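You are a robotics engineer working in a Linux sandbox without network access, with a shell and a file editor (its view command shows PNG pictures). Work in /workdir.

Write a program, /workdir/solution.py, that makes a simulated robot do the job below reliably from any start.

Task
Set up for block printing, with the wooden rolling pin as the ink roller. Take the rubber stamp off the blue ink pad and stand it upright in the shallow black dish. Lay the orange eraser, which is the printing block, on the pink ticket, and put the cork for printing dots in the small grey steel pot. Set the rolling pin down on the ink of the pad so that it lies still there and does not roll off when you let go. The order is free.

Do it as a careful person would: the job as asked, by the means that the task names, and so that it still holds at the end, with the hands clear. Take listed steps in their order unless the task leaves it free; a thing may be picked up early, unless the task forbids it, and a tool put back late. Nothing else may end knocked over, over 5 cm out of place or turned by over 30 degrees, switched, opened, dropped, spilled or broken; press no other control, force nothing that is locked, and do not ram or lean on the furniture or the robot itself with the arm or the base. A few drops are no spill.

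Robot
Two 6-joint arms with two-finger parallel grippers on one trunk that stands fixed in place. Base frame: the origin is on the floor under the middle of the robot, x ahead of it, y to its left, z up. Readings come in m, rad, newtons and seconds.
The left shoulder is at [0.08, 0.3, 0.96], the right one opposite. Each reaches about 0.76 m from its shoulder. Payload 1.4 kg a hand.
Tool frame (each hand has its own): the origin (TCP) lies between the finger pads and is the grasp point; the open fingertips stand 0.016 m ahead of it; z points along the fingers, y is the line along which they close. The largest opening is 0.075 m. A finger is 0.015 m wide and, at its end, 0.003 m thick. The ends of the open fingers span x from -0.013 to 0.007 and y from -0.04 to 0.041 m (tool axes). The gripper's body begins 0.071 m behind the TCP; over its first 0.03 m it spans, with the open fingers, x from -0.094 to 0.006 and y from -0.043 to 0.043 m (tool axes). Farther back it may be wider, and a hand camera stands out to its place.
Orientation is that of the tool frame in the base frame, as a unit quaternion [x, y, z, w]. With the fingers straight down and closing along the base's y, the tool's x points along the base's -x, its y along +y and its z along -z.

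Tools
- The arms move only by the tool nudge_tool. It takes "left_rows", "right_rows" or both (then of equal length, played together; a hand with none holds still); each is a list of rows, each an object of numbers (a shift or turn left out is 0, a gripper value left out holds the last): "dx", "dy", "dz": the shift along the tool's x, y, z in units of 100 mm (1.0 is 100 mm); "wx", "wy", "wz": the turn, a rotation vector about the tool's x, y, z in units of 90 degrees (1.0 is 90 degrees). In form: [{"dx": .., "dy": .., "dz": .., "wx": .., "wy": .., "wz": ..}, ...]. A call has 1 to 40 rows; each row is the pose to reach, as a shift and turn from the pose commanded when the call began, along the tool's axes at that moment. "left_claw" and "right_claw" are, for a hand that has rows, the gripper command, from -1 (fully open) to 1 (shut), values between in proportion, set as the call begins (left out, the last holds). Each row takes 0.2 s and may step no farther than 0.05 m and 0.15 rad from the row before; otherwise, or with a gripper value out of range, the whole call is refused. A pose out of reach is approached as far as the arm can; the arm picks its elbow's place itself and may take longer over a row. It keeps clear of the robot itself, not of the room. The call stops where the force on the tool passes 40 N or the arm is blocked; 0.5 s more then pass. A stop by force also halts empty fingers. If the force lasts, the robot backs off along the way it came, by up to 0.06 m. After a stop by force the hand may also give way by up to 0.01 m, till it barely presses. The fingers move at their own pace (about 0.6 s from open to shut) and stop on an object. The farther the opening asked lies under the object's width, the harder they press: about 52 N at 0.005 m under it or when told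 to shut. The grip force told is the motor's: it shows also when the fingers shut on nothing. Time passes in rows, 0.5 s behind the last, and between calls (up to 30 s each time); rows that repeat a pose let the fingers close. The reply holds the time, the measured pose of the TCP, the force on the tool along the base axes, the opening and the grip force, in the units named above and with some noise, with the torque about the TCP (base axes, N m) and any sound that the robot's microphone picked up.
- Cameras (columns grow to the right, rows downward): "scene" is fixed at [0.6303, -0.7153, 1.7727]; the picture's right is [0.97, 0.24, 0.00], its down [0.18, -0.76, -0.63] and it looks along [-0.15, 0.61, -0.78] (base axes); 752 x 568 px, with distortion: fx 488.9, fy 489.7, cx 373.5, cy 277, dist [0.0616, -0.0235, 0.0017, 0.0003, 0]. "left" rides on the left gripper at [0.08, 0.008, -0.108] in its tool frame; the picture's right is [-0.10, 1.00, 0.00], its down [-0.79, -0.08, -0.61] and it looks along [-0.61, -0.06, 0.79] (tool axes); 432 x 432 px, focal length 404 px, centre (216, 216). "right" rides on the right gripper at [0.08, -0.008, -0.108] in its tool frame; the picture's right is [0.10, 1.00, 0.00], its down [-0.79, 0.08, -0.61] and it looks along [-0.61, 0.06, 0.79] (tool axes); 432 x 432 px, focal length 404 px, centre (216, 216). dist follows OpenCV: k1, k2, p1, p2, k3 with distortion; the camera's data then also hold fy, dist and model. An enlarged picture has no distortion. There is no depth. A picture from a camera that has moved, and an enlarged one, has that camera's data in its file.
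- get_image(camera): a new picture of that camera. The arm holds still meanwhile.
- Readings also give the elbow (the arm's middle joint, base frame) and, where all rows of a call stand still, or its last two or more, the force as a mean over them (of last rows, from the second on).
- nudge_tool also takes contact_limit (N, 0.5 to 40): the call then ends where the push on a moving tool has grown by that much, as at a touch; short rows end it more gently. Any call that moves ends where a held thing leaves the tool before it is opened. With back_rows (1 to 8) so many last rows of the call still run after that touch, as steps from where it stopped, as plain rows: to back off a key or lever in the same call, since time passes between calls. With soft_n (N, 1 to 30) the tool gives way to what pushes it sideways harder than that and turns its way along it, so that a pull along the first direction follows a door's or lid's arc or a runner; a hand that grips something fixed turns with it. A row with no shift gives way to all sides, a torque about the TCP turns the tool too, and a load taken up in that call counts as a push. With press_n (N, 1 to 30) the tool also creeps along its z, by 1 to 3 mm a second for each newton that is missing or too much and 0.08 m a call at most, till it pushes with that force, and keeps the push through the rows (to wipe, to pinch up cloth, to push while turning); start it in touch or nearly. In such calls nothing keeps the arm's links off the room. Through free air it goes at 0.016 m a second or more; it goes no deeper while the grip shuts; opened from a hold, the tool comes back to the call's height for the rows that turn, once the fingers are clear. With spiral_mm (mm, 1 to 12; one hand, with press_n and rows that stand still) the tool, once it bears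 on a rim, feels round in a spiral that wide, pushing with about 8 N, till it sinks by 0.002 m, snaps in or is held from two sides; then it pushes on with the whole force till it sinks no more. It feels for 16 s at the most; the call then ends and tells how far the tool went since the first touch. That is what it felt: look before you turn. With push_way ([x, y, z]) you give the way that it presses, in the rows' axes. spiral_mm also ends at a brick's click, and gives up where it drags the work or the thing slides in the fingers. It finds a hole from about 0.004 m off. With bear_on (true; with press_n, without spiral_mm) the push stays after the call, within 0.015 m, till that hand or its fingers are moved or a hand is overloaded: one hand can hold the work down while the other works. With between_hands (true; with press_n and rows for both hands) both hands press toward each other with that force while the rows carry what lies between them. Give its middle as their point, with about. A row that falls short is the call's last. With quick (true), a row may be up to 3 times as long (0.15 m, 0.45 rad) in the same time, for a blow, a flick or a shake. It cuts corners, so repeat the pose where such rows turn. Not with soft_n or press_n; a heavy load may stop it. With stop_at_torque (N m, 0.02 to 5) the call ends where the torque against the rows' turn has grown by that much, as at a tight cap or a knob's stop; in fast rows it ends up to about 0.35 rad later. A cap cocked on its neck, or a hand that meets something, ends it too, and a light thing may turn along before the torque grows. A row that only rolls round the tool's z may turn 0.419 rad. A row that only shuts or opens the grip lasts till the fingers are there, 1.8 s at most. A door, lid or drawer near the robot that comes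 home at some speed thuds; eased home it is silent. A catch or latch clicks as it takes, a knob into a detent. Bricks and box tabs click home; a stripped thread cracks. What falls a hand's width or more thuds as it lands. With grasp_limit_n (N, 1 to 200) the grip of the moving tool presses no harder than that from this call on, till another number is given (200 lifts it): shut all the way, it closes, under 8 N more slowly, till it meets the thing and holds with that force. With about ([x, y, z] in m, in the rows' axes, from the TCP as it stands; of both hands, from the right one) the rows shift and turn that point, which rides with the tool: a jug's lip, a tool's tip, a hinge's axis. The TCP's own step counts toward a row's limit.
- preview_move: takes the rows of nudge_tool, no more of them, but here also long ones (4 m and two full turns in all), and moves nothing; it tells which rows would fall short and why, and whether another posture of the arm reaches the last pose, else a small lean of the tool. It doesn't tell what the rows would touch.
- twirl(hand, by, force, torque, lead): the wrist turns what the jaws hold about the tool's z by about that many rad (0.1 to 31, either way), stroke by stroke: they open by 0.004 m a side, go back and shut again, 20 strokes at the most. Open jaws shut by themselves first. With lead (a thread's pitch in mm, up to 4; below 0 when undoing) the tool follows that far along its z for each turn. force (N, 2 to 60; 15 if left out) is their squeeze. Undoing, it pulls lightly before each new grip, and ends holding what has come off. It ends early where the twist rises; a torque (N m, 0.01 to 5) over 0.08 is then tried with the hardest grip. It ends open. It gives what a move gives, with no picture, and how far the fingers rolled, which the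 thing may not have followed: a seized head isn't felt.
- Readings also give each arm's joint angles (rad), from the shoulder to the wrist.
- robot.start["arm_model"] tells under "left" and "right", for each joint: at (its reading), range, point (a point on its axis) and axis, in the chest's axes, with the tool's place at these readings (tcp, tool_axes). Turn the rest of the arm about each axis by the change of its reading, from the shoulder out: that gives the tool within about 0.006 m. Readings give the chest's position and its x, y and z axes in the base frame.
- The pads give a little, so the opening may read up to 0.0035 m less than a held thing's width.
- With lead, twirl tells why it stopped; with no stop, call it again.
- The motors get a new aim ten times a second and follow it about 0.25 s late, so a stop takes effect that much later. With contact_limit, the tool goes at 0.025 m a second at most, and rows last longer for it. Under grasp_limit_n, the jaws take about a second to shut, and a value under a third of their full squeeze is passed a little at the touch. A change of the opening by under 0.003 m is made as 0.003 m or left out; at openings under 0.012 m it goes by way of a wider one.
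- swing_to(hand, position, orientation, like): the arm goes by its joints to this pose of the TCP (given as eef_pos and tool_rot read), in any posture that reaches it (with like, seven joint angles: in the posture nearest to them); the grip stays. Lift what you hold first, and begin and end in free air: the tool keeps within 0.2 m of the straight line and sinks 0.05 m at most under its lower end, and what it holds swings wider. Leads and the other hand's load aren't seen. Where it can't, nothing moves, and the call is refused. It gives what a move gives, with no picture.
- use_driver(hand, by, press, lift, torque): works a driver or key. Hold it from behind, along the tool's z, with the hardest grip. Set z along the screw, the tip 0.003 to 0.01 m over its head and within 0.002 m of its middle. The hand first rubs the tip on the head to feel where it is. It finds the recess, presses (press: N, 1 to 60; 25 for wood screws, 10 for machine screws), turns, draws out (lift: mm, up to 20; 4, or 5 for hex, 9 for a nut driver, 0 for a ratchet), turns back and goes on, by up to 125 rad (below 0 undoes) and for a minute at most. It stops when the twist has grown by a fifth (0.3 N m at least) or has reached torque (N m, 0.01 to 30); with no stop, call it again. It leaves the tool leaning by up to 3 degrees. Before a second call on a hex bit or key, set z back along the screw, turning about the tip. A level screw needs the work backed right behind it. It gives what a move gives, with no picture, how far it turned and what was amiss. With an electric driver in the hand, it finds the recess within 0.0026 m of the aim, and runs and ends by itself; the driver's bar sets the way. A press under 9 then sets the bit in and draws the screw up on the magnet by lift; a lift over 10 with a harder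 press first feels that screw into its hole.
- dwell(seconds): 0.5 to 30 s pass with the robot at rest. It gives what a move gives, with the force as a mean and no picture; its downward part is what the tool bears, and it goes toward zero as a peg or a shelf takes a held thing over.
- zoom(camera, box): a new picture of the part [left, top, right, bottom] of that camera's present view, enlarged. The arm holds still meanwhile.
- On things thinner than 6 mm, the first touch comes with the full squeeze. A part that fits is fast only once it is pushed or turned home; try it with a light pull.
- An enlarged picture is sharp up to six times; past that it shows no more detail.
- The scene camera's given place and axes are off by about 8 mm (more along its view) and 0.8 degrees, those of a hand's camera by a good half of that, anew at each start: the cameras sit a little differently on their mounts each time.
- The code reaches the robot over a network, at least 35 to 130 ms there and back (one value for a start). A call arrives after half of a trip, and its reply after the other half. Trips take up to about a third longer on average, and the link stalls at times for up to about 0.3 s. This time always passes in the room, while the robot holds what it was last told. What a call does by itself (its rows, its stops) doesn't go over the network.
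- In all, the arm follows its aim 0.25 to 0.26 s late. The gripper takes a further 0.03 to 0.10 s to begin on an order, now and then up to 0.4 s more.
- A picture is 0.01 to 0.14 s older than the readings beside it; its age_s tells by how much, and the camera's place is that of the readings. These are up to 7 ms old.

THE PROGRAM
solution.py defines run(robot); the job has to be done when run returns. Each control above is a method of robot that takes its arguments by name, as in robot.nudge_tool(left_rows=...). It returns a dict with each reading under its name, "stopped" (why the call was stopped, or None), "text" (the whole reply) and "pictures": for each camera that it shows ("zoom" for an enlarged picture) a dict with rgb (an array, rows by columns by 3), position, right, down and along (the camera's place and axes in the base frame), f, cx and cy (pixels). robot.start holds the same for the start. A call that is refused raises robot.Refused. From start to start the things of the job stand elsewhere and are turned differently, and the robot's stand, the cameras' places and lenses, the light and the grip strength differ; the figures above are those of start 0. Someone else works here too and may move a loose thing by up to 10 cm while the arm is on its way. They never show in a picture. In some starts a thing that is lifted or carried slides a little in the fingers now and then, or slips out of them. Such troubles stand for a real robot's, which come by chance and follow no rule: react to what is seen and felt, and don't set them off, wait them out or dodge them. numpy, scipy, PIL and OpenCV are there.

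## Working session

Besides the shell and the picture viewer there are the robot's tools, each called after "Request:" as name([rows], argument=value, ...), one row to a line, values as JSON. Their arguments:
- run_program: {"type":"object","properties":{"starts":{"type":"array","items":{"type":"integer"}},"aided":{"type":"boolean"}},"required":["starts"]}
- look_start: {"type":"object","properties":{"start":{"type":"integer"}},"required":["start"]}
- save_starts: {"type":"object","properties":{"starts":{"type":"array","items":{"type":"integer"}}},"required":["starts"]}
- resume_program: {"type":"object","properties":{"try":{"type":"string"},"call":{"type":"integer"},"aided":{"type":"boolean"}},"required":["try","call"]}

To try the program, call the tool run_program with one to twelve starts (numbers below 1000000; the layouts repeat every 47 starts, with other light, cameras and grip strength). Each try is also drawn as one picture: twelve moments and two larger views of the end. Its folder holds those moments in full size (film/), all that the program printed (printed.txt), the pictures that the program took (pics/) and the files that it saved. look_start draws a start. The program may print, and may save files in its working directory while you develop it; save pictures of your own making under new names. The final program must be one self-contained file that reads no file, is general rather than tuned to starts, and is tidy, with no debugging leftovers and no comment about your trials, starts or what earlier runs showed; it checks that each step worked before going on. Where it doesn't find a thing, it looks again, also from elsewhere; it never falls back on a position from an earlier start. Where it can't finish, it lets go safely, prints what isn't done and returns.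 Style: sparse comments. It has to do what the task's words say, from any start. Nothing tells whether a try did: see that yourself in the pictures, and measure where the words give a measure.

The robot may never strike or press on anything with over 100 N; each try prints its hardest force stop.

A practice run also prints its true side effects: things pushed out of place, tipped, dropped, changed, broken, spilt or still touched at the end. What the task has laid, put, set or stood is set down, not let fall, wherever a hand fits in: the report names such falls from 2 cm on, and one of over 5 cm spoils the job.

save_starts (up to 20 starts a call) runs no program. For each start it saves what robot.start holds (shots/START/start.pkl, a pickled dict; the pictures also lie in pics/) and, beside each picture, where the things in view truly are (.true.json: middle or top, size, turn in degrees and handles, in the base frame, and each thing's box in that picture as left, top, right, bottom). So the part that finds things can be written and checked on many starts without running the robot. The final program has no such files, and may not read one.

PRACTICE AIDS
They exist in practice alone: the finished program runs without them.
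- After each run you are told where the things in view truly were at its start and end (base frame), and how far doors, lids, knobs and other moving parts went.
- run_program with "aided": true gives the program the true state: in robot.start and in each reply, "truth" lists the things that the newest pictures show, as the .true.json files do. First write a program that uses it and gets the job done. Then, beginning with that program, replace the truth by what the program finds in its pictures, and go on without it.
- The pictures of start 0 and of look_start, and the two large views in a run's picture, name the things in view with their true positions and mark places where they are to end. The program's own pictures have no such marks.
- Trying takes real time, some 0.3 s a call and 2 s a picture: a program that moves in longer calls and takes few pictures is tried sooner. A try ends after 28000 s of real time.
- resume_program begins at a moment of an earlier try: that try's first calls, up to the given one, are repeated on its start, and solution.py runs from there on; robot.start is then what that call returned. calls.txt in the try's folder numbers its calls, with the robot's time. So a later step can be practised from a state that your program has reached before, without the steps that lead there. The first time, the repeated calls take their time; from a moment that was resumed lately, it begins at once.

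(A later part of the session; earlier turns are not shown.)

```bash
cd /workdir; cat src/c_vision.py src/d_kin.py
```

```text
Sighting = namedtuple("Sighting", "score seen pose")
UNSEEN = Sighting(0.0, 0.0, None)


def blur(image, sigma):
    return cv2.GaussianBlur(image, (0, 0), sigma)


def ramp(value, start, end):
    return np.clip((value - start) / (end - start), 0, 1)


def sample(image, uv, how=cv2.INTER_LINEAR):
    flat = uv.reshape(-1, 2).astype(np.float32)
    padded = np.resize(flat, (len(flat) // 1024 + 1, 1024, 2))
    values = cv2.remap(image, padded, None, how).reshape(-1, *image.shape[2:])
    return values[:len(flat)].reshape(uv.shape[:-1] + image.shape[2:])


def contrast(change):
    return np.sqrt(change ** 2 @ np.float32([1, 2.5, 2.5]))


class View:
    """A picture with its camera's pose, and a mask of the pixels that show the room."""

    def __init__(self, rgb, pose, focal, centre):
        self.rgb, self.pose, self.focal, self.centre = rgb, pose, focal, np.array(centre)
        self.mask = np.pad(np.ones(np.subtract(rgb.shape[:2], 6), np.uint8), 3)
        r, g, b = np.moveaxis(np.log(blur(rgb.astype(np.float32), 0.6) + 6), -1, 0)
        self.tones = np.dstack([(r + g + b) / 3, r - g, g - b])
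        self.maps = {}

    @classmethod
    def of(cls, picture):
        axes = np.array([picture[key] for key in ("right", "down", "along")]).T
        pose = Pose(picture["position"], Rotation.from_matrix(axes).as_matrix())
        return cls(picture["rgb"], pose, picture["f"], (picture["cx"] - 0.5, picture["cy"] - 0.5))

    def project(self, points, pose=None):
        d = (pose or self.pose).local(points)
        return np.clip(self.centre + self.focal * d[..., :2] / np.maximum(d[..., 2:], 1e-3), -2e4, 2e4)

    def rays(self, uv):
        return np.concatenate([(uv - self.centre) / self.focal, np.ones_like(uv[..., :1])], -1)

    def shows(self, uv):
        return sample(self.mask, uv, cv2.INTER_NEAREST) > 0

    def hide(self, points, margin, mask=None):
        """Masks what lies within a margin (m) of the points' hull."""
        points = points[self.pose.local(points)[:, 2] > 0.02]
        if len(points):
            mask = self.mask if mask is None else mask
            hull = cv2.convexHull(self.project(points).astype(np.int32))
            cv2.fillConvexPoly(mask, hull, 0)
            cv2.polylines(mask, [hull], True, 0, int(2 * margin * self.focal / length(points - self.pose.p).mean()) + 1)

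    def coarseness(self):
        """The length of each pixel on the counter."""
        rays = self.rays(np.dstack(np.indices(self.mask.shape)[::-1]))
        dip = np.maximum(-unit(rays) @ self.pose.R[2], 1e-3)
        return (self.pose.p[2] - COUNTER) / self.focal / dip ** 2

    def grain_at(self, point):
        """The length of the pixel that shows this point of the counter."""
        return length(self.pose.p - point) ** 2 / self.focal / max(self.pose.p[2] - point[2], 1e-3)

    def across(self, normals):
        return unit((normals @ self.pose.R)[..., :2])

    def wood_tone(self):
        a, b = self.tones[::4, ::4, 1], self.tones[::4, ::4, 2]
        wood = (self.mask[::4, ::4] > 0) & (a > 0.05) & (a < 0.5) & (b > 0.15) & (b < 0.7)
        return np.median(self.tones[::4, ::4][wood], 0) if wood.any() else np.float32([4.7, 0.2, 0.32])

    def colour(self, name):
        """How well each pixel has the colour, judged against the counter's wood."""
        if name not in self.maps:
            light, a, b = np.moveaxis(blur(self.tones, 1.5) - self.wood_tone(), -1, 0)
            grey = ramp(a + b, -0.2, -0.33) * ramp(a + b, -1.0, -0.8) * ramp(a, 0.02, -0.05)
            wood = ramp(abs(a), 0.25, 0.15) * ramp(b, -0.2, -0.12) * ramp(b, 0.6, 0.45)
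            self.maps.update(
                grey=grey, wood=wood, shade=ramp(light, -0.2, -0.6), dark=grey * ramp(light, 0, -0.35),
                tan=wood * ramp(b - np.maximum(1.2 * a, -0.03), 0, 0.16) * ramp(light, -1.2, -0.8),
                brown=ramp(a, 0.01, 0.07) * ramp(a, 0.32, 0.22) * ramp(b, 0.05, 0.13),
                pink=ramp(a, 0.02, 0.1) * ramp(b, -0.2, -0.35) * ramp(a, 0.7, 0.55),
                blue=ramp(a + b, -0.85, -1.1), orange=ramp(a, 0.18, 0.3) * ramp(b - 0.4 * a, -0.2, -0.1))
        return self.maps[name]

    def compare(self, earlier):
        """Adds the colour "new": what has changed since an earlier picture from the same place."""
        change = blur(self.tones - earlier.tones, 1.5)
        change = ramp(contrast(change - np.median(change[self.mask > 0], 0)), 0.06, 0.14)
        self.maps["new"] = cv2.dilate(np.maximum(change, 1 - earlier.mask), np.ones((3, 3)))

    def ridges(self):
        """Edge strength in eight directions, spread by a few pixels."""
        if "ridges" not in self.maps:
            dv, du = np.gradient(blur(self.tones, 1.0), axis=(0, 1))
            whole = np.hypot(contrast(du), contrast(dv))
            layers = []
            for angle in np.arange(8, dtype=np.float32) * np.pi / 8:
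                part = contrast(du * np.cos(angle) + dv * np.sin(angle))
                strength = part ** 2 / (part ** 2 + 0.03 ** 2) * (part / (whole + 1e-6)) ** 6
                layers.append(cv2.dilate(blur(strength, 1.0), np.ones((5, 5))))
            self.maps["ridges"] = np.dstack(layers)
        return self.maps["ridges"]


def on_counter(pose, rays):
    d = rays @ pose.R.T
    return pose.p + d * (COUNTER - pose.p[2]) / np.minimum(d[..., 2:], -1e-3)


MAP_CELL, MAP_CORNER, MAP_SIZE = 0.001, np.array([0.26, -0.72, COUNTER]), (1440, 720)


def flatten(view, image):
    """An image of the view laid onto the counter's plane: rows go along x, columns along y."""
    lens = np.c_[view.focal * np.eye(3, 2), np.r_[view.centre, 1]]
    plane = np.c_[EY * MAP_CELL, EX * MAP_CELL, MAP_CORNER - view.pose.p]
    return cv2.warpPerspective(image, lens @ view.pose.R.T @ plane, MAP_SIZE,
                               flags=cv2.INTER_LINEAR | cv2.WARP_INVERSE_MAP)


def mosaic(tiles):
    """Joins scene pictures into the one that their camera would take straight down."""
    total, weights = 0, 1e-6
    for tile in tiles:
        inside = np.minimum(cv2.distanceTransform(tile.mask, cv2.DIST_L2, 3), 40)
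        weight = flatten(tile, np.float32(inside * (MAP_CELL / tile.coarseness()) ** 2))
        total, weights = total + flatten(tile, tile.rgb) * weight[..., None], weights + weight
    eye = tiles[0].pose.p
    pose = Pose(eye, np.array([EY, EX, -UP]).T)
    view = View((total / weights[..., None]).astype(np.uint8), pose, (eye[2] - COUNTER) / MAP_CELL,
                (eye - MAP_CORNER)[1::-1] / MAP_CELL)
    view.mask = cv2.erode((weights > 1e-3).astype(np.uint8), np.ones((5, 5)))
    return view


def counter_spots(view):
    """Places within the outline of the counter's wood in a mosaic."""
    wood = cv2.morphologyEx(np.uint8(view.mask * (view.colour("wood") > 0.8)), cv2.MORPH_OPEN, np.ones((9, 9)))
    outlines = cv2.findContours(wood, cv2.RETR_EXTERNAL, cv2.CHAIN_APPROX_SIMPLE)[0]
    top = cv2.fillConvexPoly(0 * wood, cv2.convexHull(max(outlines, key=cv2.contourArea)), 1)
    spots = grid(np.arange(0.36, 0.86, 0.005), np.arange(-0.64, 0.64, 0.005), [COUNTER])
    return spots[sample(top, view.project(spots)) > 0]


def hidden(points, eye, solids, way=1, margin=-0.0007):
    """Which points lie behind (way -1: before) or in any of the (thing, pose) pairs."""
    sight = eye - points
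    steps = way * np.r_[0.002:0.03:0.002, 0.03:0.2:0.005]
    path = points[:, None] + unit(sight)[:, None] * np.minimum(steps, length(sight)[:, None])[..., None]
    behind = np.zeros(len(points), bool)
    for thing, pose in solids:
        if length(path[::4, ::4] - pose.p).min() < thing.radius + 0.04:
            behind |= thing.distance(path, pose).min(1) < margin
    return behind


def covered(thing, points, eye, others):
    """Which of the thing's points are hidden, or could be mistaken for a thing of like colour behind."""
    alike = [(other, pose) for other, pose in others if other.tan and thing.tan and other.radius > thing.radius]
    return hidden(points, eye, others) | hidden(points, eye, alike, -1, 0.003)


def edge_profiles(view, uv, normal, pixel, reach, spread):
    """Edge quality (0 to 1) along each normal, in steps of `pixel` pixels."""
    along = normal[:, ::-1] * [1, -1]
    offsets = np.arange(-reach - 1, reach + 2)[:, None, None] * normal[:, None, None]
    offsets = offsets + np.linspace(-2, 2, 5)[:, None] * along[:, None, None]
    tones = sample(view.tones, uv[:, None, None] + pixel * offsets).mean(2)
    strength = contrast(tones[:, 2:] - tones[:, :-2]).astype(np.float32)
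    peak = cv2.dilate(strength, np.ones((1, 5))) + 1e-6
    quality = peak ** 2 / (peak ** 2 + 0.075 ** 2) * (strength / peak) ** 2
    return cv2.dilate(quality, np.ones((1, 2 * spread + 1)))


def fit(thing, pose, views, freedoms, others=(), rounds=3):
    """Moves the pose within the freedoms (twists) to where the outline meets the pictures' edges.

    Returns the pose, the mean edge quality and how much of an outline was in sight in all views.
    """
    freedoms = np.array(freedoms, float)
    lever = thing.radius * 0.8
    sizes = length(freedoms[:, :3]) + lever * length(freedoms[:, 3:])
    limit = 12000 ** (1 / len(sizes)) / 2
    score = seen = 0.0
    for _ in range(rounds):
        cell = max(sizes.max() / limit, 0.0003)
        counts = np.maximum(np.round(sizes / cell), 1)
        trials = grid(*(span(1, 1 / n) for n in counts)).astype(np.float32)
        total, weight, seen = np.zeros(len(trials)), 0.0, 0.0
        for view in views:
            points, normals, weights = thing.outline(pose, view.pose.p)
            keep = (weights > 0) & (points[:, 2] > COUNTER - 0.01) & ~hidden(points, view.pose.p, [(thing, pose)])
            whole = weights[keep].sum()
            keep &= view.shows(view.project(points)) & ~covered(thing, points, view.pose.p, others)
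            if keep.sum() < 4:
                continue
            points, normal, weights = points[keep], view.across(normals[keep]), weights[keep]
            uv = view.project(points)
            scale = view.focal / length(pose.p - view.pose.p)
            pixel = max(1.0, scale * min(max(cell, 0.0004), 0.001))
            moves = [view.project(points + 0.01 * (f[:3] + np.cross(f[3:], points - pose.p))) - uv for f in freedoms]
            shifts = trials @ np.float32((np.array(moves) * normal).sum(-1) * 100 / pixel)
            reach = int(abs(shifts).max()) + 2
            quality = edge_profiles(view, uv, normal, pixel, reach, int(0.6 * cell * scale / pixel))
            rows = np.broadcast_to(np.arange(len(uv), dtype=np.float32), shifts.shape)
            total += cv2.remap(quality, shifts + reach, np.ascontiguousarray(rows), cv2.INTER_LINEAR) @ weights
            weight, seen = weight + weights.sum(), seen + weights.sum() / whole
        if weight == 0:
            return pose, 0.0, 0.0
        best = np.argmax(total / weight - 0.01 * (trials ** 2).sum(1))
        pose, score = pose.moved(trials[best] @ freedoms), total[best] / weight
        shrink = np.minimum(2.0 / counts, 0.7)
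        freedoms, sizes = freedoms * shrink[:, None], sizes * shrink
    return pose, score, seen


def sliding(thing, shift):
    twists = [np.r_[EX * shift, 0, 0, 0], np.r_[EY * shift, 0, 0, 0], np.r_[0, 0, 0, UP * shift / thing.radius]]
    return twists if thing.period else twists[:2]


def paint_of(thing, pose, views):
    """The fallen stamp shows other colours than usual, but it shows as new."""
    if thing.name == "stamp" and thing.is_upset(pose) and any("new" in view.maps for view in views):
        return [("new", 0.55, thing.skin[::len(thing.skin) // 24]), ("brown", 0.25, thing.paint[0][2][:9])]
    return thing.paint


def judge(thing, pose, views, freedoms, others):
    """Fits the thing near a pose and scores its edges and colours there."""
    pose, edges, seen = fit(thing, pose, views, freedoms, others)
    paint = 0
    for colour, weight, points in paint_of(thing, pose, views):
        points, values = pose.apply(points), []
        for view in views:
            uv = view.project(points)
            shown = view.shows(uv) & ~covered(thing, points, view.pose.p, others + [(thing, pose)] * (weight < 0))
            values += list(sample(view.colour(colour), uv)[shown])
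        paint += weight * np.mean(values or [0.5])
    return Sighting((paint + 1.5 * edges) / 2.5 - 0.04 * thing.is_upset(pose), seen, pose)


def paint_score(paint, poses, view):
    score = 0
    for colour, weight, points in paint:
        uv = view.project(poses.apply(points))
        shown = view.shows(uv)
        score = score + weight * (sample(view.colour(colour), uv) * shown).sum(-1) / np.maximum(
            shown.sum(-1), 0.5 * len(points))
    return score


def candidates(thing, view, spots, rests, others, count=6):
    """The likeliest poses of the thing at any of the spots, best first."""
    paint = paint_of(thing, rests[0], [view])
    colour, _, points = paint[0]
    middles = spots + UP * rests[0].apply(points)[:, 2].mean()
    uv = view.project(middles)
    size = min(int(length(points).max() * view.focal / np.median(length(spots - view.pose.p))), 200)
    likely = view.shows(uv) & (sample(cv2.blur(view.colour(colour), (size, size)), uv) > 0.1)
    if likely.any() and thing.radius < 0.04:
        likely[likely] = ~covered(thing, middles[likely], view.pose.p, others)
    spots = spots[likely]
    step = min(0.007 / thing.radius, 12 * DEG)
    found, ridges = [], view.ridges()
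    for rest in rests:
        for yaw in np.arange(0, thing.period or step, step) if len(spots) else []:
            turned = Pose(R=about(UP, yaw)) * rest
            poses = Pose(spots + turned.p, np.broadcast_to(turned.R, (len(spots), 3, 3)))
            colours = paint_score(paint, Pose(poses.p, turned.R), view)
            top = np.argsort(-colours)[:150]
            points, normals, weights = thing.outline(poses[top], view.pose.p)
            uv, normal = view.project(points), view.across(normals)
            u, v = np.moveaxis(uv.astype(int), -1, 0)
            layer = np.round(np.arctan2(normal[..., 1], normal[..., 0]) * 8 / np.pi).astype(int) % 8
            edges = ridges[v.clip(0, ridges.shape[0] - 1), u.clip(0, ridges.shape[1] - 1), layer]
            scores = colours[top] + 1.5 * (np.where(view.shows(uv), edges, 0.2) * weights).sum(-1) / weights.sum(-1)
            found += [(scores[i], poses[top[i]]) for i in np.argsort(-scores)[:25]]
    results = []
    for _, pose in sorted(found, key=lambda item: -item[0])[:400]:
        if any(length(pose.p - old.p) < 0.012 and np.trace(pose.R.T @ old.R) > 2.8 for old in results):
            continue
        skin = pose.apply(thing.skin)
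        if all(other.distance(skin, at).min() > -0.005 - 0.003 * thing.handled for other, at in others):
            if covered(thing, skin[::7], view.pose.p, others).mean() < 0.6 or not thing.tan:
                results.append(pose)
        if len(results) == count:
            break
    return results


class Linkage:
    """One arm's kinematics, from the robot's own model."""

    JOINTS = [0, 1, 3, 4, 5, 6]

    def __init__(self, model, chest):
        pick = lambda key: np.array(model[key], float)[self.JOINTS]
        self.at, self.range, self.axes = pick("at"), pick("range"), unit(pick("axis"))
        self.points = pick("point") + chest
        axes = Rotation.from_matrix(np.array(model["tool_axes"]).T).as_matrix()
        self.tool = Pose(np.array(model["tcp"]) + chest, axes)
        base, shoulder, elbow, wrist, swivel, roll = self.points
        centre = roll + self.axes[5] * ((swivel - roll) @ self.axes[5])
        self.centre = self.tool.local(centre)
        self.offset = length((shoulder - base)[:2])
        self.links = length(np.diff([shoulder, elbow, wrist, centre], axis=0))
        self.zero, self.signs = np.zeros(6), np.ones(6)
        angles = self.solve(self.tool)[0]
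        signs = [np.sign(self.solve(self.forward(self.at + 0.05 * e))[0] - angles) @ e
                 for e in np.eye(6)]
        self.signs = np.array(signs)
        self.zero = self.at - self.signs * angles

    def frames(self, q):
        pose, frames = Pose(), []
        for point, axis, angle in zip(self.points, self.axes, np.moveaxis(q - self.at, -1, 0)):
            R = about(axis, angle)
            pose = pose * Pose(point - R @ point, R)
            frames.append(pose)
        return frames

    def forward(self, q):
        return self.frames(q)[-1] * self.tool

    def hinges(self, q):
        frames = self.frames(q)
        points = np.stack([f.p + f.R @ p for f, p in zip(frames, self.points)], -2)
        return points, np.stack([f.R @ a for f, a in zip(frames, self.axes)], -2)

    def solve(self, pose):
        """Joint angles for tool poses, and by how much each lies within reach (m)."""
        upper, fore, wrist = self.links
        centre = pose.p + pose.R @ self.centre - self.points[0]
        swing = np.arctan2(centre[..., 1], centre[..., 0])
        R = about(UP, -swing) @ pose.R
        x, z = R[..., 0], R[..., 2]
        pitch = np.arctan2(z[..., 0], -z[..., 2])
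        swivel = np.arcsin(np.clip(z[..., 1], -1, 1))
        back = np.stack([-np.cos(pitch), 0 * pitch, -np.sin(pitch)], -1)
        roll = np.arctan2((np.cross(back, x) * z).sum(-1), (back * x).sum(-1))
        out = length(centre[..., :2]) - self.offset - wrist * np.sin(pitch)
        up = centre[..., 2] + self.points[0, 2] - self.points[1, 2] + wrist * np.cos(pitch)
        reach = np.hypot(out, up)
        bend = np.arccos(np.clip((reach ** 2 - upper ** 2 - fore ** 2) / (2 * upper * fore), -1, 1))
        lean = np.arctan2(out, up) - np.arctan2(fore * np.sin(bend), upper + fore * np.cos(bend))
        angles = np.stack([swing, lean, bend, np.pi - pitch - lean - bend, swivel, roll], -1)
        return self.zero + self.signs * angles, upper + fore - reach
```

```bash
cd /workdir; cat src/e_grain.py src/f_arm.py
```

```text
# Half a patch, the reach of the search, the spacing of the patches (map cells), and the misfit allowed for.
ROUGH_STAGES = [(16, 55, 12, 5), (12, 12, 12, 4), (12, 6, 12, 2), (10, 3, 10, 1)]
FINE_STAGES = [(12, 10, 8, 3), (10, 3, 7, 1)]


def grain(view, things):
    """The wood's fine pattern laid onto the map, and where it shows."""
    coarseness = view.coarseness()
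    wood = np.uint8(view.mask * (view.colour("wood") > 0.8) * (coarseness < 0.004))
    for thing in things:
        view.hide(thing.pose.apply(thing.skin), 0.004, wood)
    light = blur(view.tones[..., 0], np.clip(0.4 * MAP_CELL / np.median(coarseness), 0.3, 1.2))
    weight = cv2.erode(np.float32(flatten(view, 255 * wood) > 250), np.ones((3, 3)))
    mean = lambda image, sigma: blur(image * weight, sigma) / (blur(weight, sigma) + 1e-4)
    light = flatten(view, light)
    fine = mean(light, 1) - mean(light, 4)
    return np.clip(fine / np.sqrt(mean(fine ** 2, 10) + 1e-5), -2.5, 2.5) * weight, weight


def grain_matches(chart, view, things, half, reach, step):
    """Rays of the view, the points of the chart that look the same, and how many were sought."""
    pattern, weight = grain(view, things)
    filled = cv2.blur(weight, (2 * half + 1,) * 2)
    wide, rows = half + reach, []
    sought = wide + step * np.argwhere(filled[wide:-wide:step, wide:-wide:step] > 0.7)
    for i, j in sought:
        patch = pattern[i - half:i + half + 1, j - half:j + half + 1]
        likeness = cv2.matchTemplate(chart[i - wide:i + wide + 1, j - wide:j + wide + 1], patch, cv2.TM_CCORR)
        a, b = np.unravel_index(likeness.argmax(), likeness.shape)
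        if not (0 < a < 2 * reach and 0 < b < 2 * reach):
            continue
        n = likeness[a - 1:a + 2, b - 1:b + 2]
        skew = (n[2, 0] + n[0, 2] - n[0, 0] - n[2, 2]) / 4
        curve = np.array([[2 * n[1, 1] - n[2, 1] - n[0, 1], skew], [skew, 2 * n[1, 1] - n[1, 2] - n[1, 0]]])
        if np.linalg.det(curve) > 0 and n[1, 1] > 0.25 * patch.size:
            peak = np.clip(np.linalg.solve(curve, [n[2, 1] - n[0, 1], n[1, 2] - n[1, 0]]) / 2, -1, 1)
            rows.append((i, j, 0, i + a - reach + peak[0], j + b - reach + peak[1], 0))
    points = MAP_CORNER + MAP_CELL * np.array(rows).reshape(-1, 2, 3)
    return unit(view.pose.local(points[:, 0])), points[:, 1], len(sought)


def misfit(pose, rays, points):
    """Distances on the counter, in units of a match's accuracy across and along the grain."""
    return (on_counter(pose, rays) - points)[:, :2] / [0.0004, 0.0009]


def consensus(pose, rays, points):
    """The turn of the camera that most matches agree on, and which these are."""
    a, b = rays @ pose.R.T, unit(points - pose.p)
    pairs = np.random.default_rng(0).integers(len(a), size=(6000, 2))
    first, second = (a[pairs].prod(1).sum(-1), b[pairs].prod(1).sum(-1))
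    pairs = pairs[(abs(np.arccos(first.clip(-1, 1)) - np.arccos(second.clip(-1, 1))) < 0.025) & (first < 0.995)]

    def triad(v):
        u, w = unit(v[:, 0] + v[:, 1]), unit(v[:, 0] - v[:, 1])
        return np.stack([u, w, np.cross(u, w)], -1)

    turns = np.vstack([triad(b[pairs[:1500]]) @ triad(a[pairs[:1500]]).transpose(0, 2, 1), [np.eye(3)]])
    agree = np.array([length(a @ R.T - b) < 0.018 for R in turns[np.trace(turns, 0, 1, 2) > 2.95]])
    best = agree.sum(1).argmax()
    return Pose(pose.p, turns[np.trace(turns, 0, 1, 2) > 2.95][best] @ pose.R), agree[best]


def align(chart, view, things, stages, given, doubt):
    """Moves the view until its grain meets the chart's; returns the matches and their share of those sought."""
    for half, reach, step, scale in stages:
        rays, points, sought = grain_matches(chart, view, things, half, reach, step)
        if reach > 20 and len(rays) > 10:
            view.pose, keep = consensus(view.pose, rays, points)
            rays, points = rays[keep], points[keep]
        if len(rays) < 8:
            return rays, points, 0

        def residuals(x):
            gaps = misfit(given.moved(x), rays, points).ravel() / scale
            return np.r_[np.sign(gaps) * np.sqrt(np.log1p(gaps ** 2)), 2 * x / np.repeat(doubt, 3)]

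        view.pose = given.moved(least_squares(residuals, given.twist_to(view.pose), x_scale=0.01, max_nfev=30).x)
    good = length(misfit(view.pose, rays, points)) < 2.5
    return rays[good], points[good], good.sum() / sought


def register(chart, view, things, rough):
    """Corrects the view's pose by the wood's grain; returns the matches, or None if they are too few."""
    given = view.pose
    stages, doubt, least = (ROUGH_STAGES, [0.03, 0.2], 120) if rough else (FINE_STAGES, [0.0015, 0.005], 25)
    for wanted in (0.65, 0.45, 0.3) if rough else (0.25,):
        rays, points, share = align(chart, view, things, stages, given, doubt)
        if len(rays) > least and share > wanted:
            return rays, points
    view.pose = given
    return None


def adjust(scene, arms, shots):
    """Fits the arms' errors to their shots (arm, angles, view, matches); returns the scene camera's twist."""
    terms = []
    for arm, q, view, (rays, points) in shots:
        some = np.linspace(0, len(rays) - 1, 60).astype(int)
        rays, points = rays[some], points[some]
        here = misfit(view.pose, rays, points)
        slope = np.array([(misfit(view.pose.moved(1e-5 * e), rays, points) - here).ravel() for e in np.eye(6)]).T / 1e-5
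        modes, gains, _ = np.linalg.svd(slope * np.repeat([0.0006, 0.002], 3), full_matrices=False)
        whiten = np.eye(len(modes)) - modes * (1 - 1 / np.hypot(1, gains)) @ modes.T
        terms.append((arm, q, view.pose, rays, scene.local(points), slope, whiten))
    doubt = np.concatenate([np.repeat([0.02, 0.014], 3)] + [Arm.DOUBT] * len(arms))

    def residuals(x):
        rows, camera = [x], scene.moved((x * doubt)[:6])
        for arm, errors in zip(arms, (x * doubt)[6:].reshape(len(arms), -1)):
            arm.errors = errors
        for arm, q, pose, rays, scene_rays, slope, whiten in terms:
            gaps = misfit(pose, rays, on_counter(camera, scene_rays)).ravel()
            rows.append(whiten @ (gaps + slope @ pose.twist_to(arm.camera(q))))
        return np.concatenate(rows)

    x = least_squares(residuals, np.zeros(len(doubt)), max_nfev=12).x
    residuals(x)
    return x[:6] * doubt[:6]


class Arm:
    """One arm: its readings, their errors, and its moves. Poses here are true ones."""

    # Spread of the errors: joint offsets, joint sag per lever, twist of the base, twist of the camera.
    DOUBT = np.r_[[0.015] * 3, [0.04] * 3, [0.02] * 6, [0.001] * 3, 0.004, 0.02, 0, [0.0045] * 3, [0.008] * 3]
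    # How far friction holds each joint behind its command.
    LAG = np.array([0.1, 0.4, 0.12, 0.12, 0.22, 0.2]) * DEG

    def __init__(self, robot, side):
        self.robot, self.side = robot, side
        self.linkage = Linkage(robot.start["arm_model"][side], np.array(robot.start["chest position"]))
        self.errors, self.tip, self.drift = np.zeros(len(self.DOUBT)), Pose(), Pose()
        self.read(robot.start)
        self.mount = self.reading.inverse() * View.of(robot.start["pictures"][side]).pose
        self.command, self.target, self.astray = self.reading, self.q, True
        self.bias, self.heading = np.zeros(6), np.zeros(6)

    def read(self, reply):
        value = lambda name: reply[f"{self.side}_{name}"]
        self.reading = Pose(value("eef_pos"), Rotation.from_quat(value("tool_rot")).as_matrix())
        self.q, self.gap = self.linkage.solve(self.reading)[0], value("finger_gap")

    def deviation(self, q):
        points, axes = self.linkage.hinges(q)
        hand = self.linkage.forward(q).apply(np.array([(-0.03, 0, -0.1)]))
        levers = (np.cross(UP, hand - points) * axes).sum(-1)
        return self.errors[:6] + self.errors[6:12] * levers

    def base(self):
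        foot = Pose(self.linkage.points[0])
        return foot.moved(self.errors[12:18]) * foot.inverse()

    def flange(self, q):
        return self.base() * self.linkage.forward(q + self.deviation(q))

    def camera(self, q):
        return self.flange(q) * self.mount.moved(self.errors[18:])

    def tool(self, q):
        return self.drift * self.flange(q) * self.tip

    def reach(self, pose):
        """How far within reach tool poses are (m)."""
        q, slack = self.linkage.solve((self.drift * self.base()).inverse() * pose * self.tip.inverse())
        q = q - self.errors[:6]
        room = np.minimum(q - self.linkage.range[:, 0], self.linkage.range[:, 1] - q).min(-1)
        return np.minimum(slack, 0.1 * room)

    def joints(self, pose):
        """The angles for a tool pose, drawn in short of a straight elbow."""
        q = self.linkage.solve((self.drift * self.base()).inverse() * pose * self.tip.inverse())[0]
        q = q - self.deviation(q - self.errors[:6])
        return q + max(27 * DEG - q[2], 0) * np.array([0, -0.49, 1, -0.51, 0, 0])

    def picture(self, picture):
        """The angles at which the hand's picture was taken, and the picture with the hand masked."""
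        view = View.of(picture)
        q = self.linkage.solve(view.pose * self.mount.inverse())[0]
        view.pose = self.camera(q)
        view.mask[340:] = 0
        tool, margin = self.flange(q) * self.tip, 0.001 if self.errors.any() else 0.004
        for side in (-1, 1):
            view.hide(tool.apply(finger_corners(self.gap, side)), margin)
        return q, view

    def hide_in(self, view):
        tool, hinges = self.tool(self.q), self.linkage.hinges(self.q)[0]
        for side in (-1, 1):
            view.hide(tool.apply(finger_corners(self.gap, side)), 0.003)
        for first, last, margin in ((0, 9, 0.022), (9, 12, 0.04), (12, 15, 0.012), (15, 16, 0.025)):
            view.hide(tool.apply(BALLS[~IN_FINGER][first:last]), margin)
        for i, margin in enumerate((0.06, 0.06, 0.08, 0.05, 0.05)):
            view.hide(hinges[i:i + 2], margin)

    def find_fingers(self, pictures):
        """Places the open fingers by their outline in the hand's pictures."""
        stand = Pose(2 * UP)
        views = [View.of(picture) for picture in pictures]
        for view in views:
            view.pose = stand * self.mount.moved(self.errors[18:])
        fingers = Thing("fingers", [Wire(FINGER_EDGE * [1, side, 1], 0.003) for side in (-1, 1)], [], 0)
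        pose, score, _ = fit(fingers, stand, views, np.diag([0.006] * 3 + [0, 0, 0.03])[[0, 1, 2, 5]], rounds=4)
        self.tip = pose.shifted(-stand.p)
        return score

    def call(self, control, **arguments):
        try:
            reply = control(**arguments)
        except self.robot.Refused as refusal:
            raise Trouble(f"the {self.side} arm could not move: {refusal}")
        self.read(reply)
        if reply["stopped"]:
            self.command, self.target, self.astray = self.reading, self.q, True
            raise Blocked(f"the {self.side} arm was {reply['stopped']}")

    def swing(self, q):
        """Goes by the joints, after which the commanded pose is known exactly."""
        pose = self.linkage.forward(q)
        self.call(self.robot.swing_to, hand=self.side, position=pose.p.tolist(), like=np.insert(q, 2, 0).tolist(),
                  orientation=Rotation.from_matrix(pose.R).as_quat().tolist())
        self.command, self.target, self.astray = pose, q, False
        self.heading = np.clip((q - self.q) / self.LAG, -1, 1)

    def play(self, poses, **options):
        path = [self.command]
        for pose in poses:
            twist = path[-1].twist_to(pose)
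            count = int(max(length(twist[:3]) / 0.045, length(twist[3:]) / 0.14)) + 1
            path += [path[-1].moved(twist * (k + 1) / count) for k in range(count)]
        for first in range(1, len(path), 24):
            part = path[first:first + 24]
            steps = [self.command.inverse() * pose for pose in part]
            rows = [dict(zip(("dx", "dy", "dz", "wx", "wy", "wz"), np.r_[s.p / 0.1, rotvec(s.R) / (90 * DEG)].tolist()))
                    for s in steps]
            self.call(self.robot.nudge_tool, **{f"{self.side}_rows": rows}, **options)
            self.command = part[-1]

    def follow(self, waypoints, pace):
        """Goes through joint angles at a pace in m a row, leading each joint by its lag, and eases in."""
        path = np.vstack([self.q, waypoints])
        path = np.vstack([np.linspace(a, b, 8, endpoint=False) for a, b in zip(path, path[1:])] + [path[-1]])
        poses = self.linkage.forward(path)
        twists = poses[:-1].twist_to(poses[1:])
        way = np.r_[0, np.cumsum(np.maximum(length(twists[:, :3]), 0.3 * length(twists[:, 3:])) + 1e-9)]
        marks = [way[-1]]
        while (step := min(pace, 0.001 + 0.6 * (way[-1] - marks[0]), 0.002 + 0.5 * marks[0])) < marks[0]:
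            marks.insert(0, marks[0] - step)
        rows = np.array([np.interp(marks, way, column) for column in path.T]).T
        aims = []
        for before, q in zip(np.vstack([self.q, rows]), rows):
            self.heading = np.clip(self.heading + (q - before) / (0.1 * DEG), -1, 1)
            aims.append(q + self.bias + self.LAG * self.heading)
        self.target = path[-1]
        self.play(self.linkage.forward(np.array(aims)))

    def line(self, pose, pace=0.006):
        start = self.tool(self.q)
        twist = start.twist_to(pose)
        count = int(length(twist[:3]) / 0.01) + 1
        self.follow([self.joints(start.moved(twist * (k + 1) / count)) for k in range(count)], pace)

    def settle(self, pose, tolerance, tries=5):
        """Goes straight to the pose, learning what the arm falls short by; returns how near it has been."""
        nearest = np.inf
        for _ in range(tries):
            self.line(pose)
            self.bias = np.clip(self.bias + 0.85 * (self.target - self.q), -2.5 * DEG, 2.5 * DEG)
            if (nearest := min(nearest, length(self.tool(self.q).p - pose.p))) < tolerance:
                break
        return nearest

    def unload(self, bias):
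        """Hands a load over to its support by easing back to the bias of the empty hand."""
        aims = np.linspace(self.target + self.bias, self.q + bias, 8) + self.LAG * self.heading
        self.bias = bias
        self.play(self.linkage.forward(aims))

    def wait(self, seconds):
        self.read(self.robot.dwell(seconds=seconds))

    def grip(self, gap, **options):
        options[f"{self.side}_claw"] = float(np.clip(1 - 2 * gap / OPEN, -1, 1))
        self.play([self.command] * 3, **options)
```

```bash
cd /workdir; cat src/g_plan.py
```

```text
# Ways to take each thing: places on it (mm), headings against its long axis and the most skew (degrees),
# width (mm), the lean that is still easy (degrees), and a cost.
GRIPS = {
    "stamp": [([(0, 0, 62)], np.arange(0, 360, 10), 0, 31, 14, 0)],
    "fallen stamp": [([(0, 0, 61)], [heading], 15, 31, 8, 0) for heading in (0, 180)],
    "pin": [([(0, 0, height)], [0, 180], 0, 55, 20, cost) for height, cost in ((0, 0), (4.5, 0.8), (9, 2.5))],
    "eraser": [(grid(span(16, 8), [0], [0]), [0, 180], 35, 22, 8, 0), ([(0, 0, 0)], [90, 270], 5, 62, 3, 3)],
    "cork": [(grid(span(10, 5), [0], [0]), [0, 180], 30, 20, 12, 0), ([(0, 0, 0)], [90, 270], 10, 40, 6, 1.5)],
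}
GOALS = {"stamp": "dish", "cork": "pot", "eraser": "ticket", "pin": "pad"}
SMALL = ("eraser", "cork")
FLOORS = {"dish": 0.005, "pot": 0.003, "ticket": 0.002, "pad": 0.016}
Move = namedtuple("Move", "cost tool hover gap")
Plan = namedtuple("Plan", "cost arm pick width end")


def attitude(heading, lean, tilt):
    """Fingers down, tilted forward about their closing line and leant sideways."""
    return about(UP, heading) @ about(EX, lean) @ about(EY, -tilt) @ DOWN


def shortfall(value, wanted, scale):
    return (np.maximum(wanted - value, 0) / scale) ** 2


def turning(tool, tools):
    """From 0 for the same attitude to 1 for a half turn."""
    return (3 - (tools.R * tool.R).sum((-2, -1))) / 4


def nearness(points, radii, obstacles):
    free = np.full(points.shape[:-2], 0.05)
    for thing in obstacles:
        if length(points[..., ::5, :] - thing.pose.p).min(initial=1) < thing.radius + 0.1:
            free = np.minimum(free, (thing.distance(points) - radii).min(-1))
    return free


def room(tools, gap, obstacles, fingers_low=True):
    """The free distance round the hand at each pose."""
    points = hand_points(tools, gap)
    height = points[..., 2] - RADII - COUNTER + 0.02 * fingers_low * IN_FINGER
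    return np.minimum(height.min(-1), nearness(points, RADII, obstacles))


def grips(thing):
    """Yields the width and the tool poses that take the thing alike, with their openings and costs."""
    kind, axis = (f"fallen {thing.name}", thing.pose.R[:, 2]) if thing.is_upset() else (thing.name, thing.pose.R[:, 0])
    bottom = thing.pose.apply(thing.skin)[:, 2].min()
    tilts = np.r_[-20:40:5, 40:53:2.5] if kind in SMALL else np.r_[-45:71:5]
    for places, headings, most_skew, width, easy_lean, extra in GRIPS.get(kind, []):
        places = np.array(places) / 1000
        place, heading, skew = grid(np.arange(len(places)), headings, span(most_skew, 5)).T
        centres, skew = thing.pose.apply(places)[place.astype(int)], skew * DEG
        heading = np.arctan2(axis[1], axis[0]) + heading * DEG + skew
        flat = extra + (skew / (20 * DEG)) ** 2 + (places[place.astype(int), 0] / 0.014) ** 2
        for lean, tilt in grid(span(2 * easy_lean, easy_lean / 3), tilts) * DEG:
            R = attitude(heading, lean, tilt)
            spare = 0.024 if thing.name == "stamp" else 0.02 - 0.02 * abs(lean) * (thing.name != "pin")
            gap = np.minimum(width / 1000 / np.cos(skew) + 0.024 * np.tan(abs(skew)) + spare, OPEN)
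            tools = Pose(centres - R @ ([0, 0, 0.01] if kind in SMALL else [-0.004, 0, 0]), R)
            lift = bottom + 0.0005 - (hand_points(tools, gap)[..., 2] - RADII)[:, IN_FINGER].min(-1)
            tools = tools.shifted(np.outer(lift if kind in SMALL else np.maximum(lift, 0), UP))
            closing = R[..., 1]
            aside = ((centres - tools.p) * closing).sum(-1) / (1 - closing[:, 2] ** 2)
            tools = tools.shifted(closing * [1, 1, 0] * aside[:, None])
            yield width / 1000, tools, gap, flat + (lean / (easy_lean * DEG)) ** 2 + (tilt / (45 * DEG)) ** 2


def settled(hold, thing):
    """A thing's pose in the tool's frame once the fingers have centred it and turned it to lie along them."""
    if thing.name == "stamp":
        return hold.shifted(-EY * hold.apply(0.062 * UP[None])[0, 1])
    axis = hold.R[:, abs(hold.R[1]).argmax() if thing.name == "eraser" else 0]
    square = np.sign(axis[1]) * EY if abs(axis[1]) > 0.7 else unit(axis * [1, 0, 1])
    R = turn(np.cross(axis, square)) @ hold.R
    return Pose(hold.p * [1, 0, 1], R)


def resting(thing, spots, turns):
    """The thing's poses for every pair of a spot to rest on and a rotation, with the indices of both."""
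    i, j = grid(np.arange(len(spots)), np.arange(len(turns))).T
    depth = (turns[:, 2] @ thing.skin.T).min(-1)
    return Pose(spots[i] - np.outer(depth[j], UP), turns[j]), i, j


def goal_poses(thing, goal, beside):
    """Poses in which the thing may be left on its goal, and their costs."""
    floor = goal.pose.shifted(UP * FLOORS[goal.name])
    if thing.name == "pin":
        offsets = grid(span(0.02, 0.01), span(0.008, 0.008), [0])
        yaw = span(90, 5) * DEG
        poses, i, j = resting(thing, floor.apply(offsets), about(UP, goal.pose.yaw + yaw))
        cost = (length(offsets / [0.015, 0.007, 1]) ** 2)[i] + 2 * np.hypot(1, yaw[j] / (15 * DEG)) - 2
        cost += shortfall(nearness(poses.apply(thing.skin), 0, beside), 0.009, 0.002)
        k, flip, roll = grid(np.argsort(cost)[:150], [0, 180], span(45, 5)).T
        k = k.astype(int)
        return Pose(poses.p[k], poses.R[k] @ about(UP, flip * DEG) @ about(EX, roll * DEG)), cost[k]
    if thing.name == "stamp":
        offsets = np.vstack([circle(0, 0, 1), circle(0.009, 0)])
        yaw, roll, pitch = grid(np.arange(0, 360, 10), span(6, 6), span(6, 6)).T * DEG
        poses, i, j = resting(thing, floor.apply(offsets), about(UP, yaw) @ about(EX, roll) @ about(EY, pitch))
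        return poses, 1.5 * (i > 0) + (np.hypot(roll, pitch)[j] / (4 * DEG)) ** 2
    offsets = grid(span(0.045, 0.015), span(0.024, 0.012), [0])
    yaw, roll, pitch = grid(np.arange(0, 360, 15), span(12, 6), span(10, 10)).T * DEG
    poses, i, j = resting(thing, floor.apply(offsets), about(UP, yaw) @ about(EX, roll) @ about(EY, pitch))
    corners = floor.local(poses.apply(grid([-0.031, 0.031], [-0.011, 0.011], [0])))
    inside = ([0.0635, 0.038] - abs(corners[..., :2])).min((1, 2))
    return poses, (shortfall(inside, 0.006, 0.007) + (length(offsets)[i] / 0.03) ** 2
                   + (roll[j] / (10 * DEG)) ** 2 + (pitch[j] / (7 * DEG)) ** 2)


def pot_tools(arm, load, pot):
    """Tool poses that hold the cork low in the pot, and their costs."""
    way = pot.pose.p - arm.linkage.points[0]
    heading, lean, tilt, depth = grid(np.arctan2(way[1], way[0]) / DEG + span(110, 22), span(36, 6),
                                      np.arange(-18, 43, 6), [0.02, 0.026, 0.032, 0.038, 0.044]).T
    R = attitude(heading * DEG, lean * DEG, tilt * DEG)
    points = np.concatenate([hand_points(Pose(R=R), 0.03)[:, IN_FINGER], Pose(R=R).apply(load[::4])], 1)
    bottom = points[..., 2].min(1)
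    inside = (points[..., 2] < (bottom + depth + 0.004)[:, None])[..., None]
    middle = (np.where(inside, points, -1).max(1) + np.where(inside, points, 1).min(1)) / 2
    tools = Pose(pot.pose.p + np.c_[-middle[:, :2], 0.065 - depth - bottom], R)
    fall = tools.apply(load[::4])[..., 2].min(1) - pot.pose.p[2] - FLOORS["pot"]
    return tools, (np.maximum(fall - 0.014, 0) / 0.008) ** 2 + (np.hypot(lean, tilt) / 30) ** 2


def pulls(thing, shift):
    """Tool poses with the shut fingertips behind the thing or on its top, their strokes, and their costs."""
    skin, way, axis = thing.pose.apply(thing.skin), unit(shift), thing.pose.R[:, 0]
    top = skin[skin[:, 2] > skin[:, 2].max() - 0.002]
    spots = top.mean(0) + np.outer([0, 0, -0.25, 0.25], axis * [1, 1, 0] * np.ptp(top @ axis))
    spots[0] = *skin.mean(0)[:2], skin[:, 2].min()
    spot, side, skew, lean, tilt = grid(range(4), [-1, 1], span(20, 20), np.arange(0, 66, 5), span(50, 10)).T
    R = attitude(np.arctan2(way[1], way[0]) + (90 * side + skew) * DEG, side * lean * DEG, tilt * DEG)
    tips = hand_points(Pose(R=R), 0)[:, :4] - np.outer(RADII[:4], UP)
    lowest = tips[np.arange(len(R)), tips[..., 2].argmin(1)]
    tips = np.where(spot[:, None] > 0, lowest, lowest * UP + R @ [-0.002, 0, 0.008] * [1, 1, 0])
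    places, facing = spots[spot.astype(int)] - tips, -side[:, None] * R[..., 1]
    ahead = skin[abs((skin - spots[0]) @ np.cross(UP, way)) < 0.018]
    back = np.where(spot > 0, 0, ((places * facing).sum(-1) - (facing @ ahead.T).min(-1) + 0.01) / (facing @ way))
    slippery = -8 if thing.is_upset() and thing.name in SMALL else {"stamp": 12, "eraser": 5, "cork": 20}[thing.name]
    cost = (lean / 35) ** 2 + (tilt / 35) ** 2 + (skew / 15) ** 2 + np.minimum(spot, 2) / 2
    cost += np.maximum(np.where(spot > 0, slippery, -slippery), 0)
    return Pose(places - np.outer(back, way) + 0.005 * UP, R), shift + np.outer(0.018 * (spot == 0), way), cost


def best_move(arm, tools, gap, cost, obstacles, rise, load=None, limit=np.inf, floor=None):
    """The cheapest tool pose that the arm reaches with room to spare, on its way in as well."""
    slack = arm.reach(tools)
    stretch = shortfall(slack, 0.024, 0.012) + shortfall(slack, 0.011, 0.003)  # a straight arm is imprecise
    cost = np.where(slack > 0.003, cost + stretch, np.inf)
    gap, order, best = np.broadcast_to(gap, cost.shape), np.argsort(cost), None
    for first in range(0, min(len(order), 1500), 50):
        some = order[first:first + 50]
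        some = some[cost[some] < limit]
        if not len(some):
            break
        ends = tools[some]
        inward, closing = unit((arm.linkage.points[0] - ends.p) * [1, 1, 0]), ends.R[..., 1]
        away = np.full_like(inward, np.nan)
        for slant in (0.9, 0.6, 0.4, 0.2, 0):
            way = UP + slant * inward
            way -= closing * (way * closing).sum(-1, keepdims=True)
            way *= rise / way[:, 2:]
            reached = arm.reach(ends.shifted(way)) > np.minimum(slack[some], 0.008) - 0.001
            away[reached] = way[reached]
        stages = ends.shifted(np.linspace(0, 1, 6)[:, None, None] * np.nan_to_num(away))
        free = room(stages, gap[some], obstacles).min(0)
        if load is not None:
            beside = [thing for thing in obstacles if thing is not floor]
            free = np.minimum(free, nearness(stages.apply(load), 0, beside).min(0))
        total = cost[some] + shortfall(free, 0.009, 0.0035)
        total[(free < 0.002) | np.isnan(away[:, 0])] = np.inf
        i = total.argmin()
        if total[i] < limit:
            limit = total[i]
            best = Move(limit, ends[i], ends[i].shifted(away[i]), gap[some[i]])
    return best


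def margin(tools, free, slope, wanted):
    """By how much a path keeps the wanted distance, which it may build up from both ends at a slope."""
    ramps = [length(tools.p - tools.p[end]) * slope + free[end] - 0.004 for end in (0, -1)]
    return (free - np.minimum(np.minimum(*ramps), wanted)).min()


def route(arm, q, gap, obstacles, load=None):
    """Joint waypoints to q, with the shoulder raised just enough to pass over everything."""
    best = -np.inf, None
    ends = arm.tool(np.array([arm.q, q]))
    for level in np.r_[0, ends.p[:, 2].min() + np.r_[0.02:0.13:0.02, 0.16, 0.2]]:
        lever = length((ends.p - arm.linkage.points[1])[:, :2])
        lifts = np.outer(np.maximum(level - ends.p[:, 2], 0) / lever, SHOULDER)
        corners = np.array([arm.q, arm.q - lifts[0], q - lifts[1], q])
        tools = arm.tool(np.vstack([np.linspace(a, b, n) for a, b, n in zip(corners, corners[1:], (6, 50, 6))]))
        free = room(tools, gap, obstacles, fingers_low=False)
        if load is not None:
            points = tools.apply(load)
            free = np.minimum.reduce([free, nearness(points, 0, obstacles), points[..., 2].min(-1) - COUNTER])
        spare = margin(tools, free, 0.3, 0.022)
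        if load is None:
            spare = min(spare, margin(tools, (hand_points(tools, gap)[..., 2] - RADII).min(-1) - COUNTER, 0.5, 0.1))
        if spare > best[0]:
            best = spare, corners[1:]
        if spare > 0:
            break
    return best[1]


class Planner:
    """Chooses grips and releases among the things as they stand."""

    def __init__(self, scene):
        self.scene, self.arms, self.things = scene, scene.arms, scene.things
        self.failed = {name: [] for name in GOALS}

    def obstacles(self, but=None):
        return [thing for thing in self.scene.placed() if thing.name != "ticket" and thing is not but]

    def onto_goal(self, thing):
        goal = self.things[GOALS[thing.name]]
        if not goal.pose:
            raise Trouble(f"the {goal.name} is not to be found")
        beside = [other for other in self.obstacles(thing) if other is not goal]
        return goal, None if thing.name == "cork" else goal_poses(thing, goal, beside)

    def aside(self, thing):
        """Poses on bare wood from which the thing is easily taken on to its goal, and their costs."""
        goal = self.things[GOALS[thing.name]].pose or thing.pose
        shoulder = min((arm.linkage.points[0] for arm in self.arms), key=lambda p: length(p - goal.p))
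        spots = grid(np.arange(0.45, 0.68, 0.02), np.arange(-0.24, 0.3, 0.02), [COUNTER])
        way = (spots - shoulder)[:, :2]
        cost = shortfall(0.47, length(way), 0.08) + (length(spots - thing.pose.p) / 0.25) ** 2
        poses, i, _ = resting(thing, spots, about(UP, np.arange(0, 360, 15) * DEG))
        askew = wrap(2 * (poses.yaw - np.arctan2(way[i, 1], way[i, 0]))) / 2
        cost = cost[i] + (askew / (30 * DEG)) ** 2 * (thing.name in SMALL)
        free, edges = self.scene.clearing(thing, poses)
        cost += shortfall(free, 0.035, 0.01) + shortfall(edges, 0.07, 0.018)
        best = np.argsort(cost)[:400]
        roll, pitch = grid(span(*{"stamp": (6, 6), "eraser": (12, 6)}.get(thing.name, (45, 15))), span(8, 8)).T * DEG
        k, m = grid(best, np.arange(len(roll))).T
        R = poses.R[k] @ about(EX, roll[m]) @ about(EY, pitch[m])
        poses = Pose(spots[i[k]] - np.outer((R[:, 2] @ thing.skin.T).min(-1), UP), R)
        return None, (poses, cost[k] + (pitch[m] / (7 * DEG)) ** 2 + (roll[m] / roll.max()) ** 2)

    def vantage(self, arm, point):
        """A tool pose from which the hand's camera looks down on the point."""
        heading, lean, tilt, distance = grid(np.arange(0, 360, 20), span(30, 15), span(40, 10), [0.2, 0.26]).T
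        R = attitude(heading * DEG, lean * DEG, tilt * DEG)
        sight = R @ arm.mount.R @ unit(np.array([0, -0.2, 1]))
        tools = Pose(point - distance[:, None] * sight - R @ arm.mount.p, R)
        cost = (np.arccos(-sight[:, 2]) / (15 * DEG)) ** 2 + distance + shortfall(tools.p[:, 2], COUNTER + 0.12, 0.02)
        return best_move(arm, tools, arm.gap, cost, self.obstacles(), 0.001)

    def shifts(self, thing):
        """Free ways along which to slide the thing, with the costs of where it would then lie."""
        angle, distance = grid(np.arange(0, 360, 15) * DEG, np.arange(0.03, 0.125, 0.015)).T
        shifts = distance[:, None] * about(UP, angle)[..., 0]
        free, edges = self.scene.clearing(thing, thing.pose.shifted(np.linspace(0.2, 1, 8)[:, None, None] * shifts))
        ends, access = thing.pose.p + shifts, []
        for arm in self.arms:
            way = (ends - arm.linkage.points[0])[:, :2]
            tools = Pose(ends + 0.012 * UP, attitude(np.arctan2(way[:, 1], way[:, 0]), 0, 40 * DEG))
            cramped = shortfall(room(tools, 0.05, self.obstacles(thing)), 0.012, 0.008)
            access.append(shortfall(0.57, length(way), 0.04) + cramped)
        cost = np.min(access, 0) + shortfall(free[-1], 0.04, 0.015) + shortfall(edges[-1], 0.07, 0.018) + 10 * distance
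        if thing.is_upset() and thing.name in SMALL:
            cost += 20 * (unit(shifts) @ thing.pose.R[:, 0]) ** 2 + (distance / 0.03) ** 2
        order = np.argsort(cost)
        order = order[free.min(0)[order] >= min(0.005, self.scene.clearing(thing, thing.pose)[0])]
        return zip(shifts[order], cost[order])

    def drag(self, thing):
        """How to draw a thing nearer or tip it flat with the shut fingers: arm, move, and stroke."""
        if self.scene.over("dish", thing.pose.p, -0.02):
            return None
        beside, best, limit = [other for other, _ in self.scene.others(thing)], None, 40
        for shift, worth in self.shifts(thing):
            if worth >= limit:
                break
            tools, strokes, cost = pulls(thing, shift)
            for arm in self.arms:
                slack = np.minimum(arm.reach(tools), arm.reach(tools.shifted(strokes)))
                if not len(able := np.flatnonzero((slack > 0.003) & (worth + cost < limit))):
                    continue
                free = room(tools[able].shifted(np.linspace(0, 1, 9)[:, None, None] * strokes[able]), 0, beside).min(0)
                total = np.where(free > 0.006, worth + cost[able] + shortfall(free, 0.015, 0.005), np.inf)
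                if move := self.pick(arm, thing, tools[able], 0, total, limit):
                    best, limit = (arm, move, strokes[length(tools.p - move.tool.p).argmin()]), move.cost
        return best

    def pick(self, arm, thing, tools, gap, cost, limit=np.inf):
        """The best of the grips, shunning the attitudes of those that have failed."""
        rise = {"stamp": 0.045, "pin": 0.055}.get(thing.name, 0.04)
        cost = cost + sum(4 * (turning(tool, tools) < 0.018) for tool in self.failed[thing.name])
        return best_move(arm, tools, gap, cost, self.obstacles(), rise, limit=limit)

    def place(self, arm, thing, tool, hold, width, target, limit=np.inf):
        """The best release of the held thing at a target: what it goes on, and its poses unless in the pot."""
        (goal, poses), load = target, hold.apply(thing.skin[::3])
        gap = min(width + (0.02 if thing.name == "pin" else 0.012), OPEN)
        if poses is None:
            tools, cost = pot_tools(arm, hold.apply(thing.skin), goal)
            cost = cost + turning(tool, tools)
            return best_move(arm, tools, gap - 0.003, cost, self.obstacles(thing), 0.06, load, limit)
        tools = poses[0] * hold.inverse()
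        cost = poses[1] + turning(tool, tools) * (4 if thing.name == "pin" else 1)
        if thing.name == "pin":
            cost = cost + (np.arcsin(tools.R[:, 2, 1]) / (18 * DEG)) ** 2
        rise = 0.045 if thing.name == "stamp" else 0.035
        return best_move(arm, tools, gap, cost, self.obstacles(thing), rise, load, limit, goal)

    def transfer(self, thing, target, limit):
        """The cheapest plan that brings the thing to the target."""
        options = []
        for width, tools, gap, cost in grips(thing):
            for arm in self.arms:
                reached = arm.reach(tools) > 0.003
                if reached.any():
                    options.append((cost[reached].min(), arm, width, tools, gap, cost))
        best = None
        for bound, arm, width, *grip in sorted(options, key=lambda option: option[0]):
            if bound >= limit:
                break
            if not (pick := self.pick(arm, thing, *grip, limit)):
                continue
            hold = settled(pick.tool.inverse() * thing.pose, thing)
            if place := self.place(arm, thing, pick.tool, hold, width, target, limit - pick.cost):
                limit = pick.cost + place.cost
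                best = Plan(limit, arm, pick, width, place.tool * hold)
        return best

    def relay(self, thing, direct):
        """A plan to set the thing aside first, if both legs are clearly easier than the direct plan."""
        plan = self.transfer(thing, self.aside(thing), direct.cost - 3 if direct else 30)
        if not (plan and direct):
            return plan
        start = thing.pose
        thing.pose = Pose([*plan.end.p[:2], COUNTER], about(UP, plan.end.yaw)) * thing.rests[0]
        onward = self.transfer(thing, self.onto_goal(thing), direct.cost - 2)
        thing.pose = start
        return onward and plan
```

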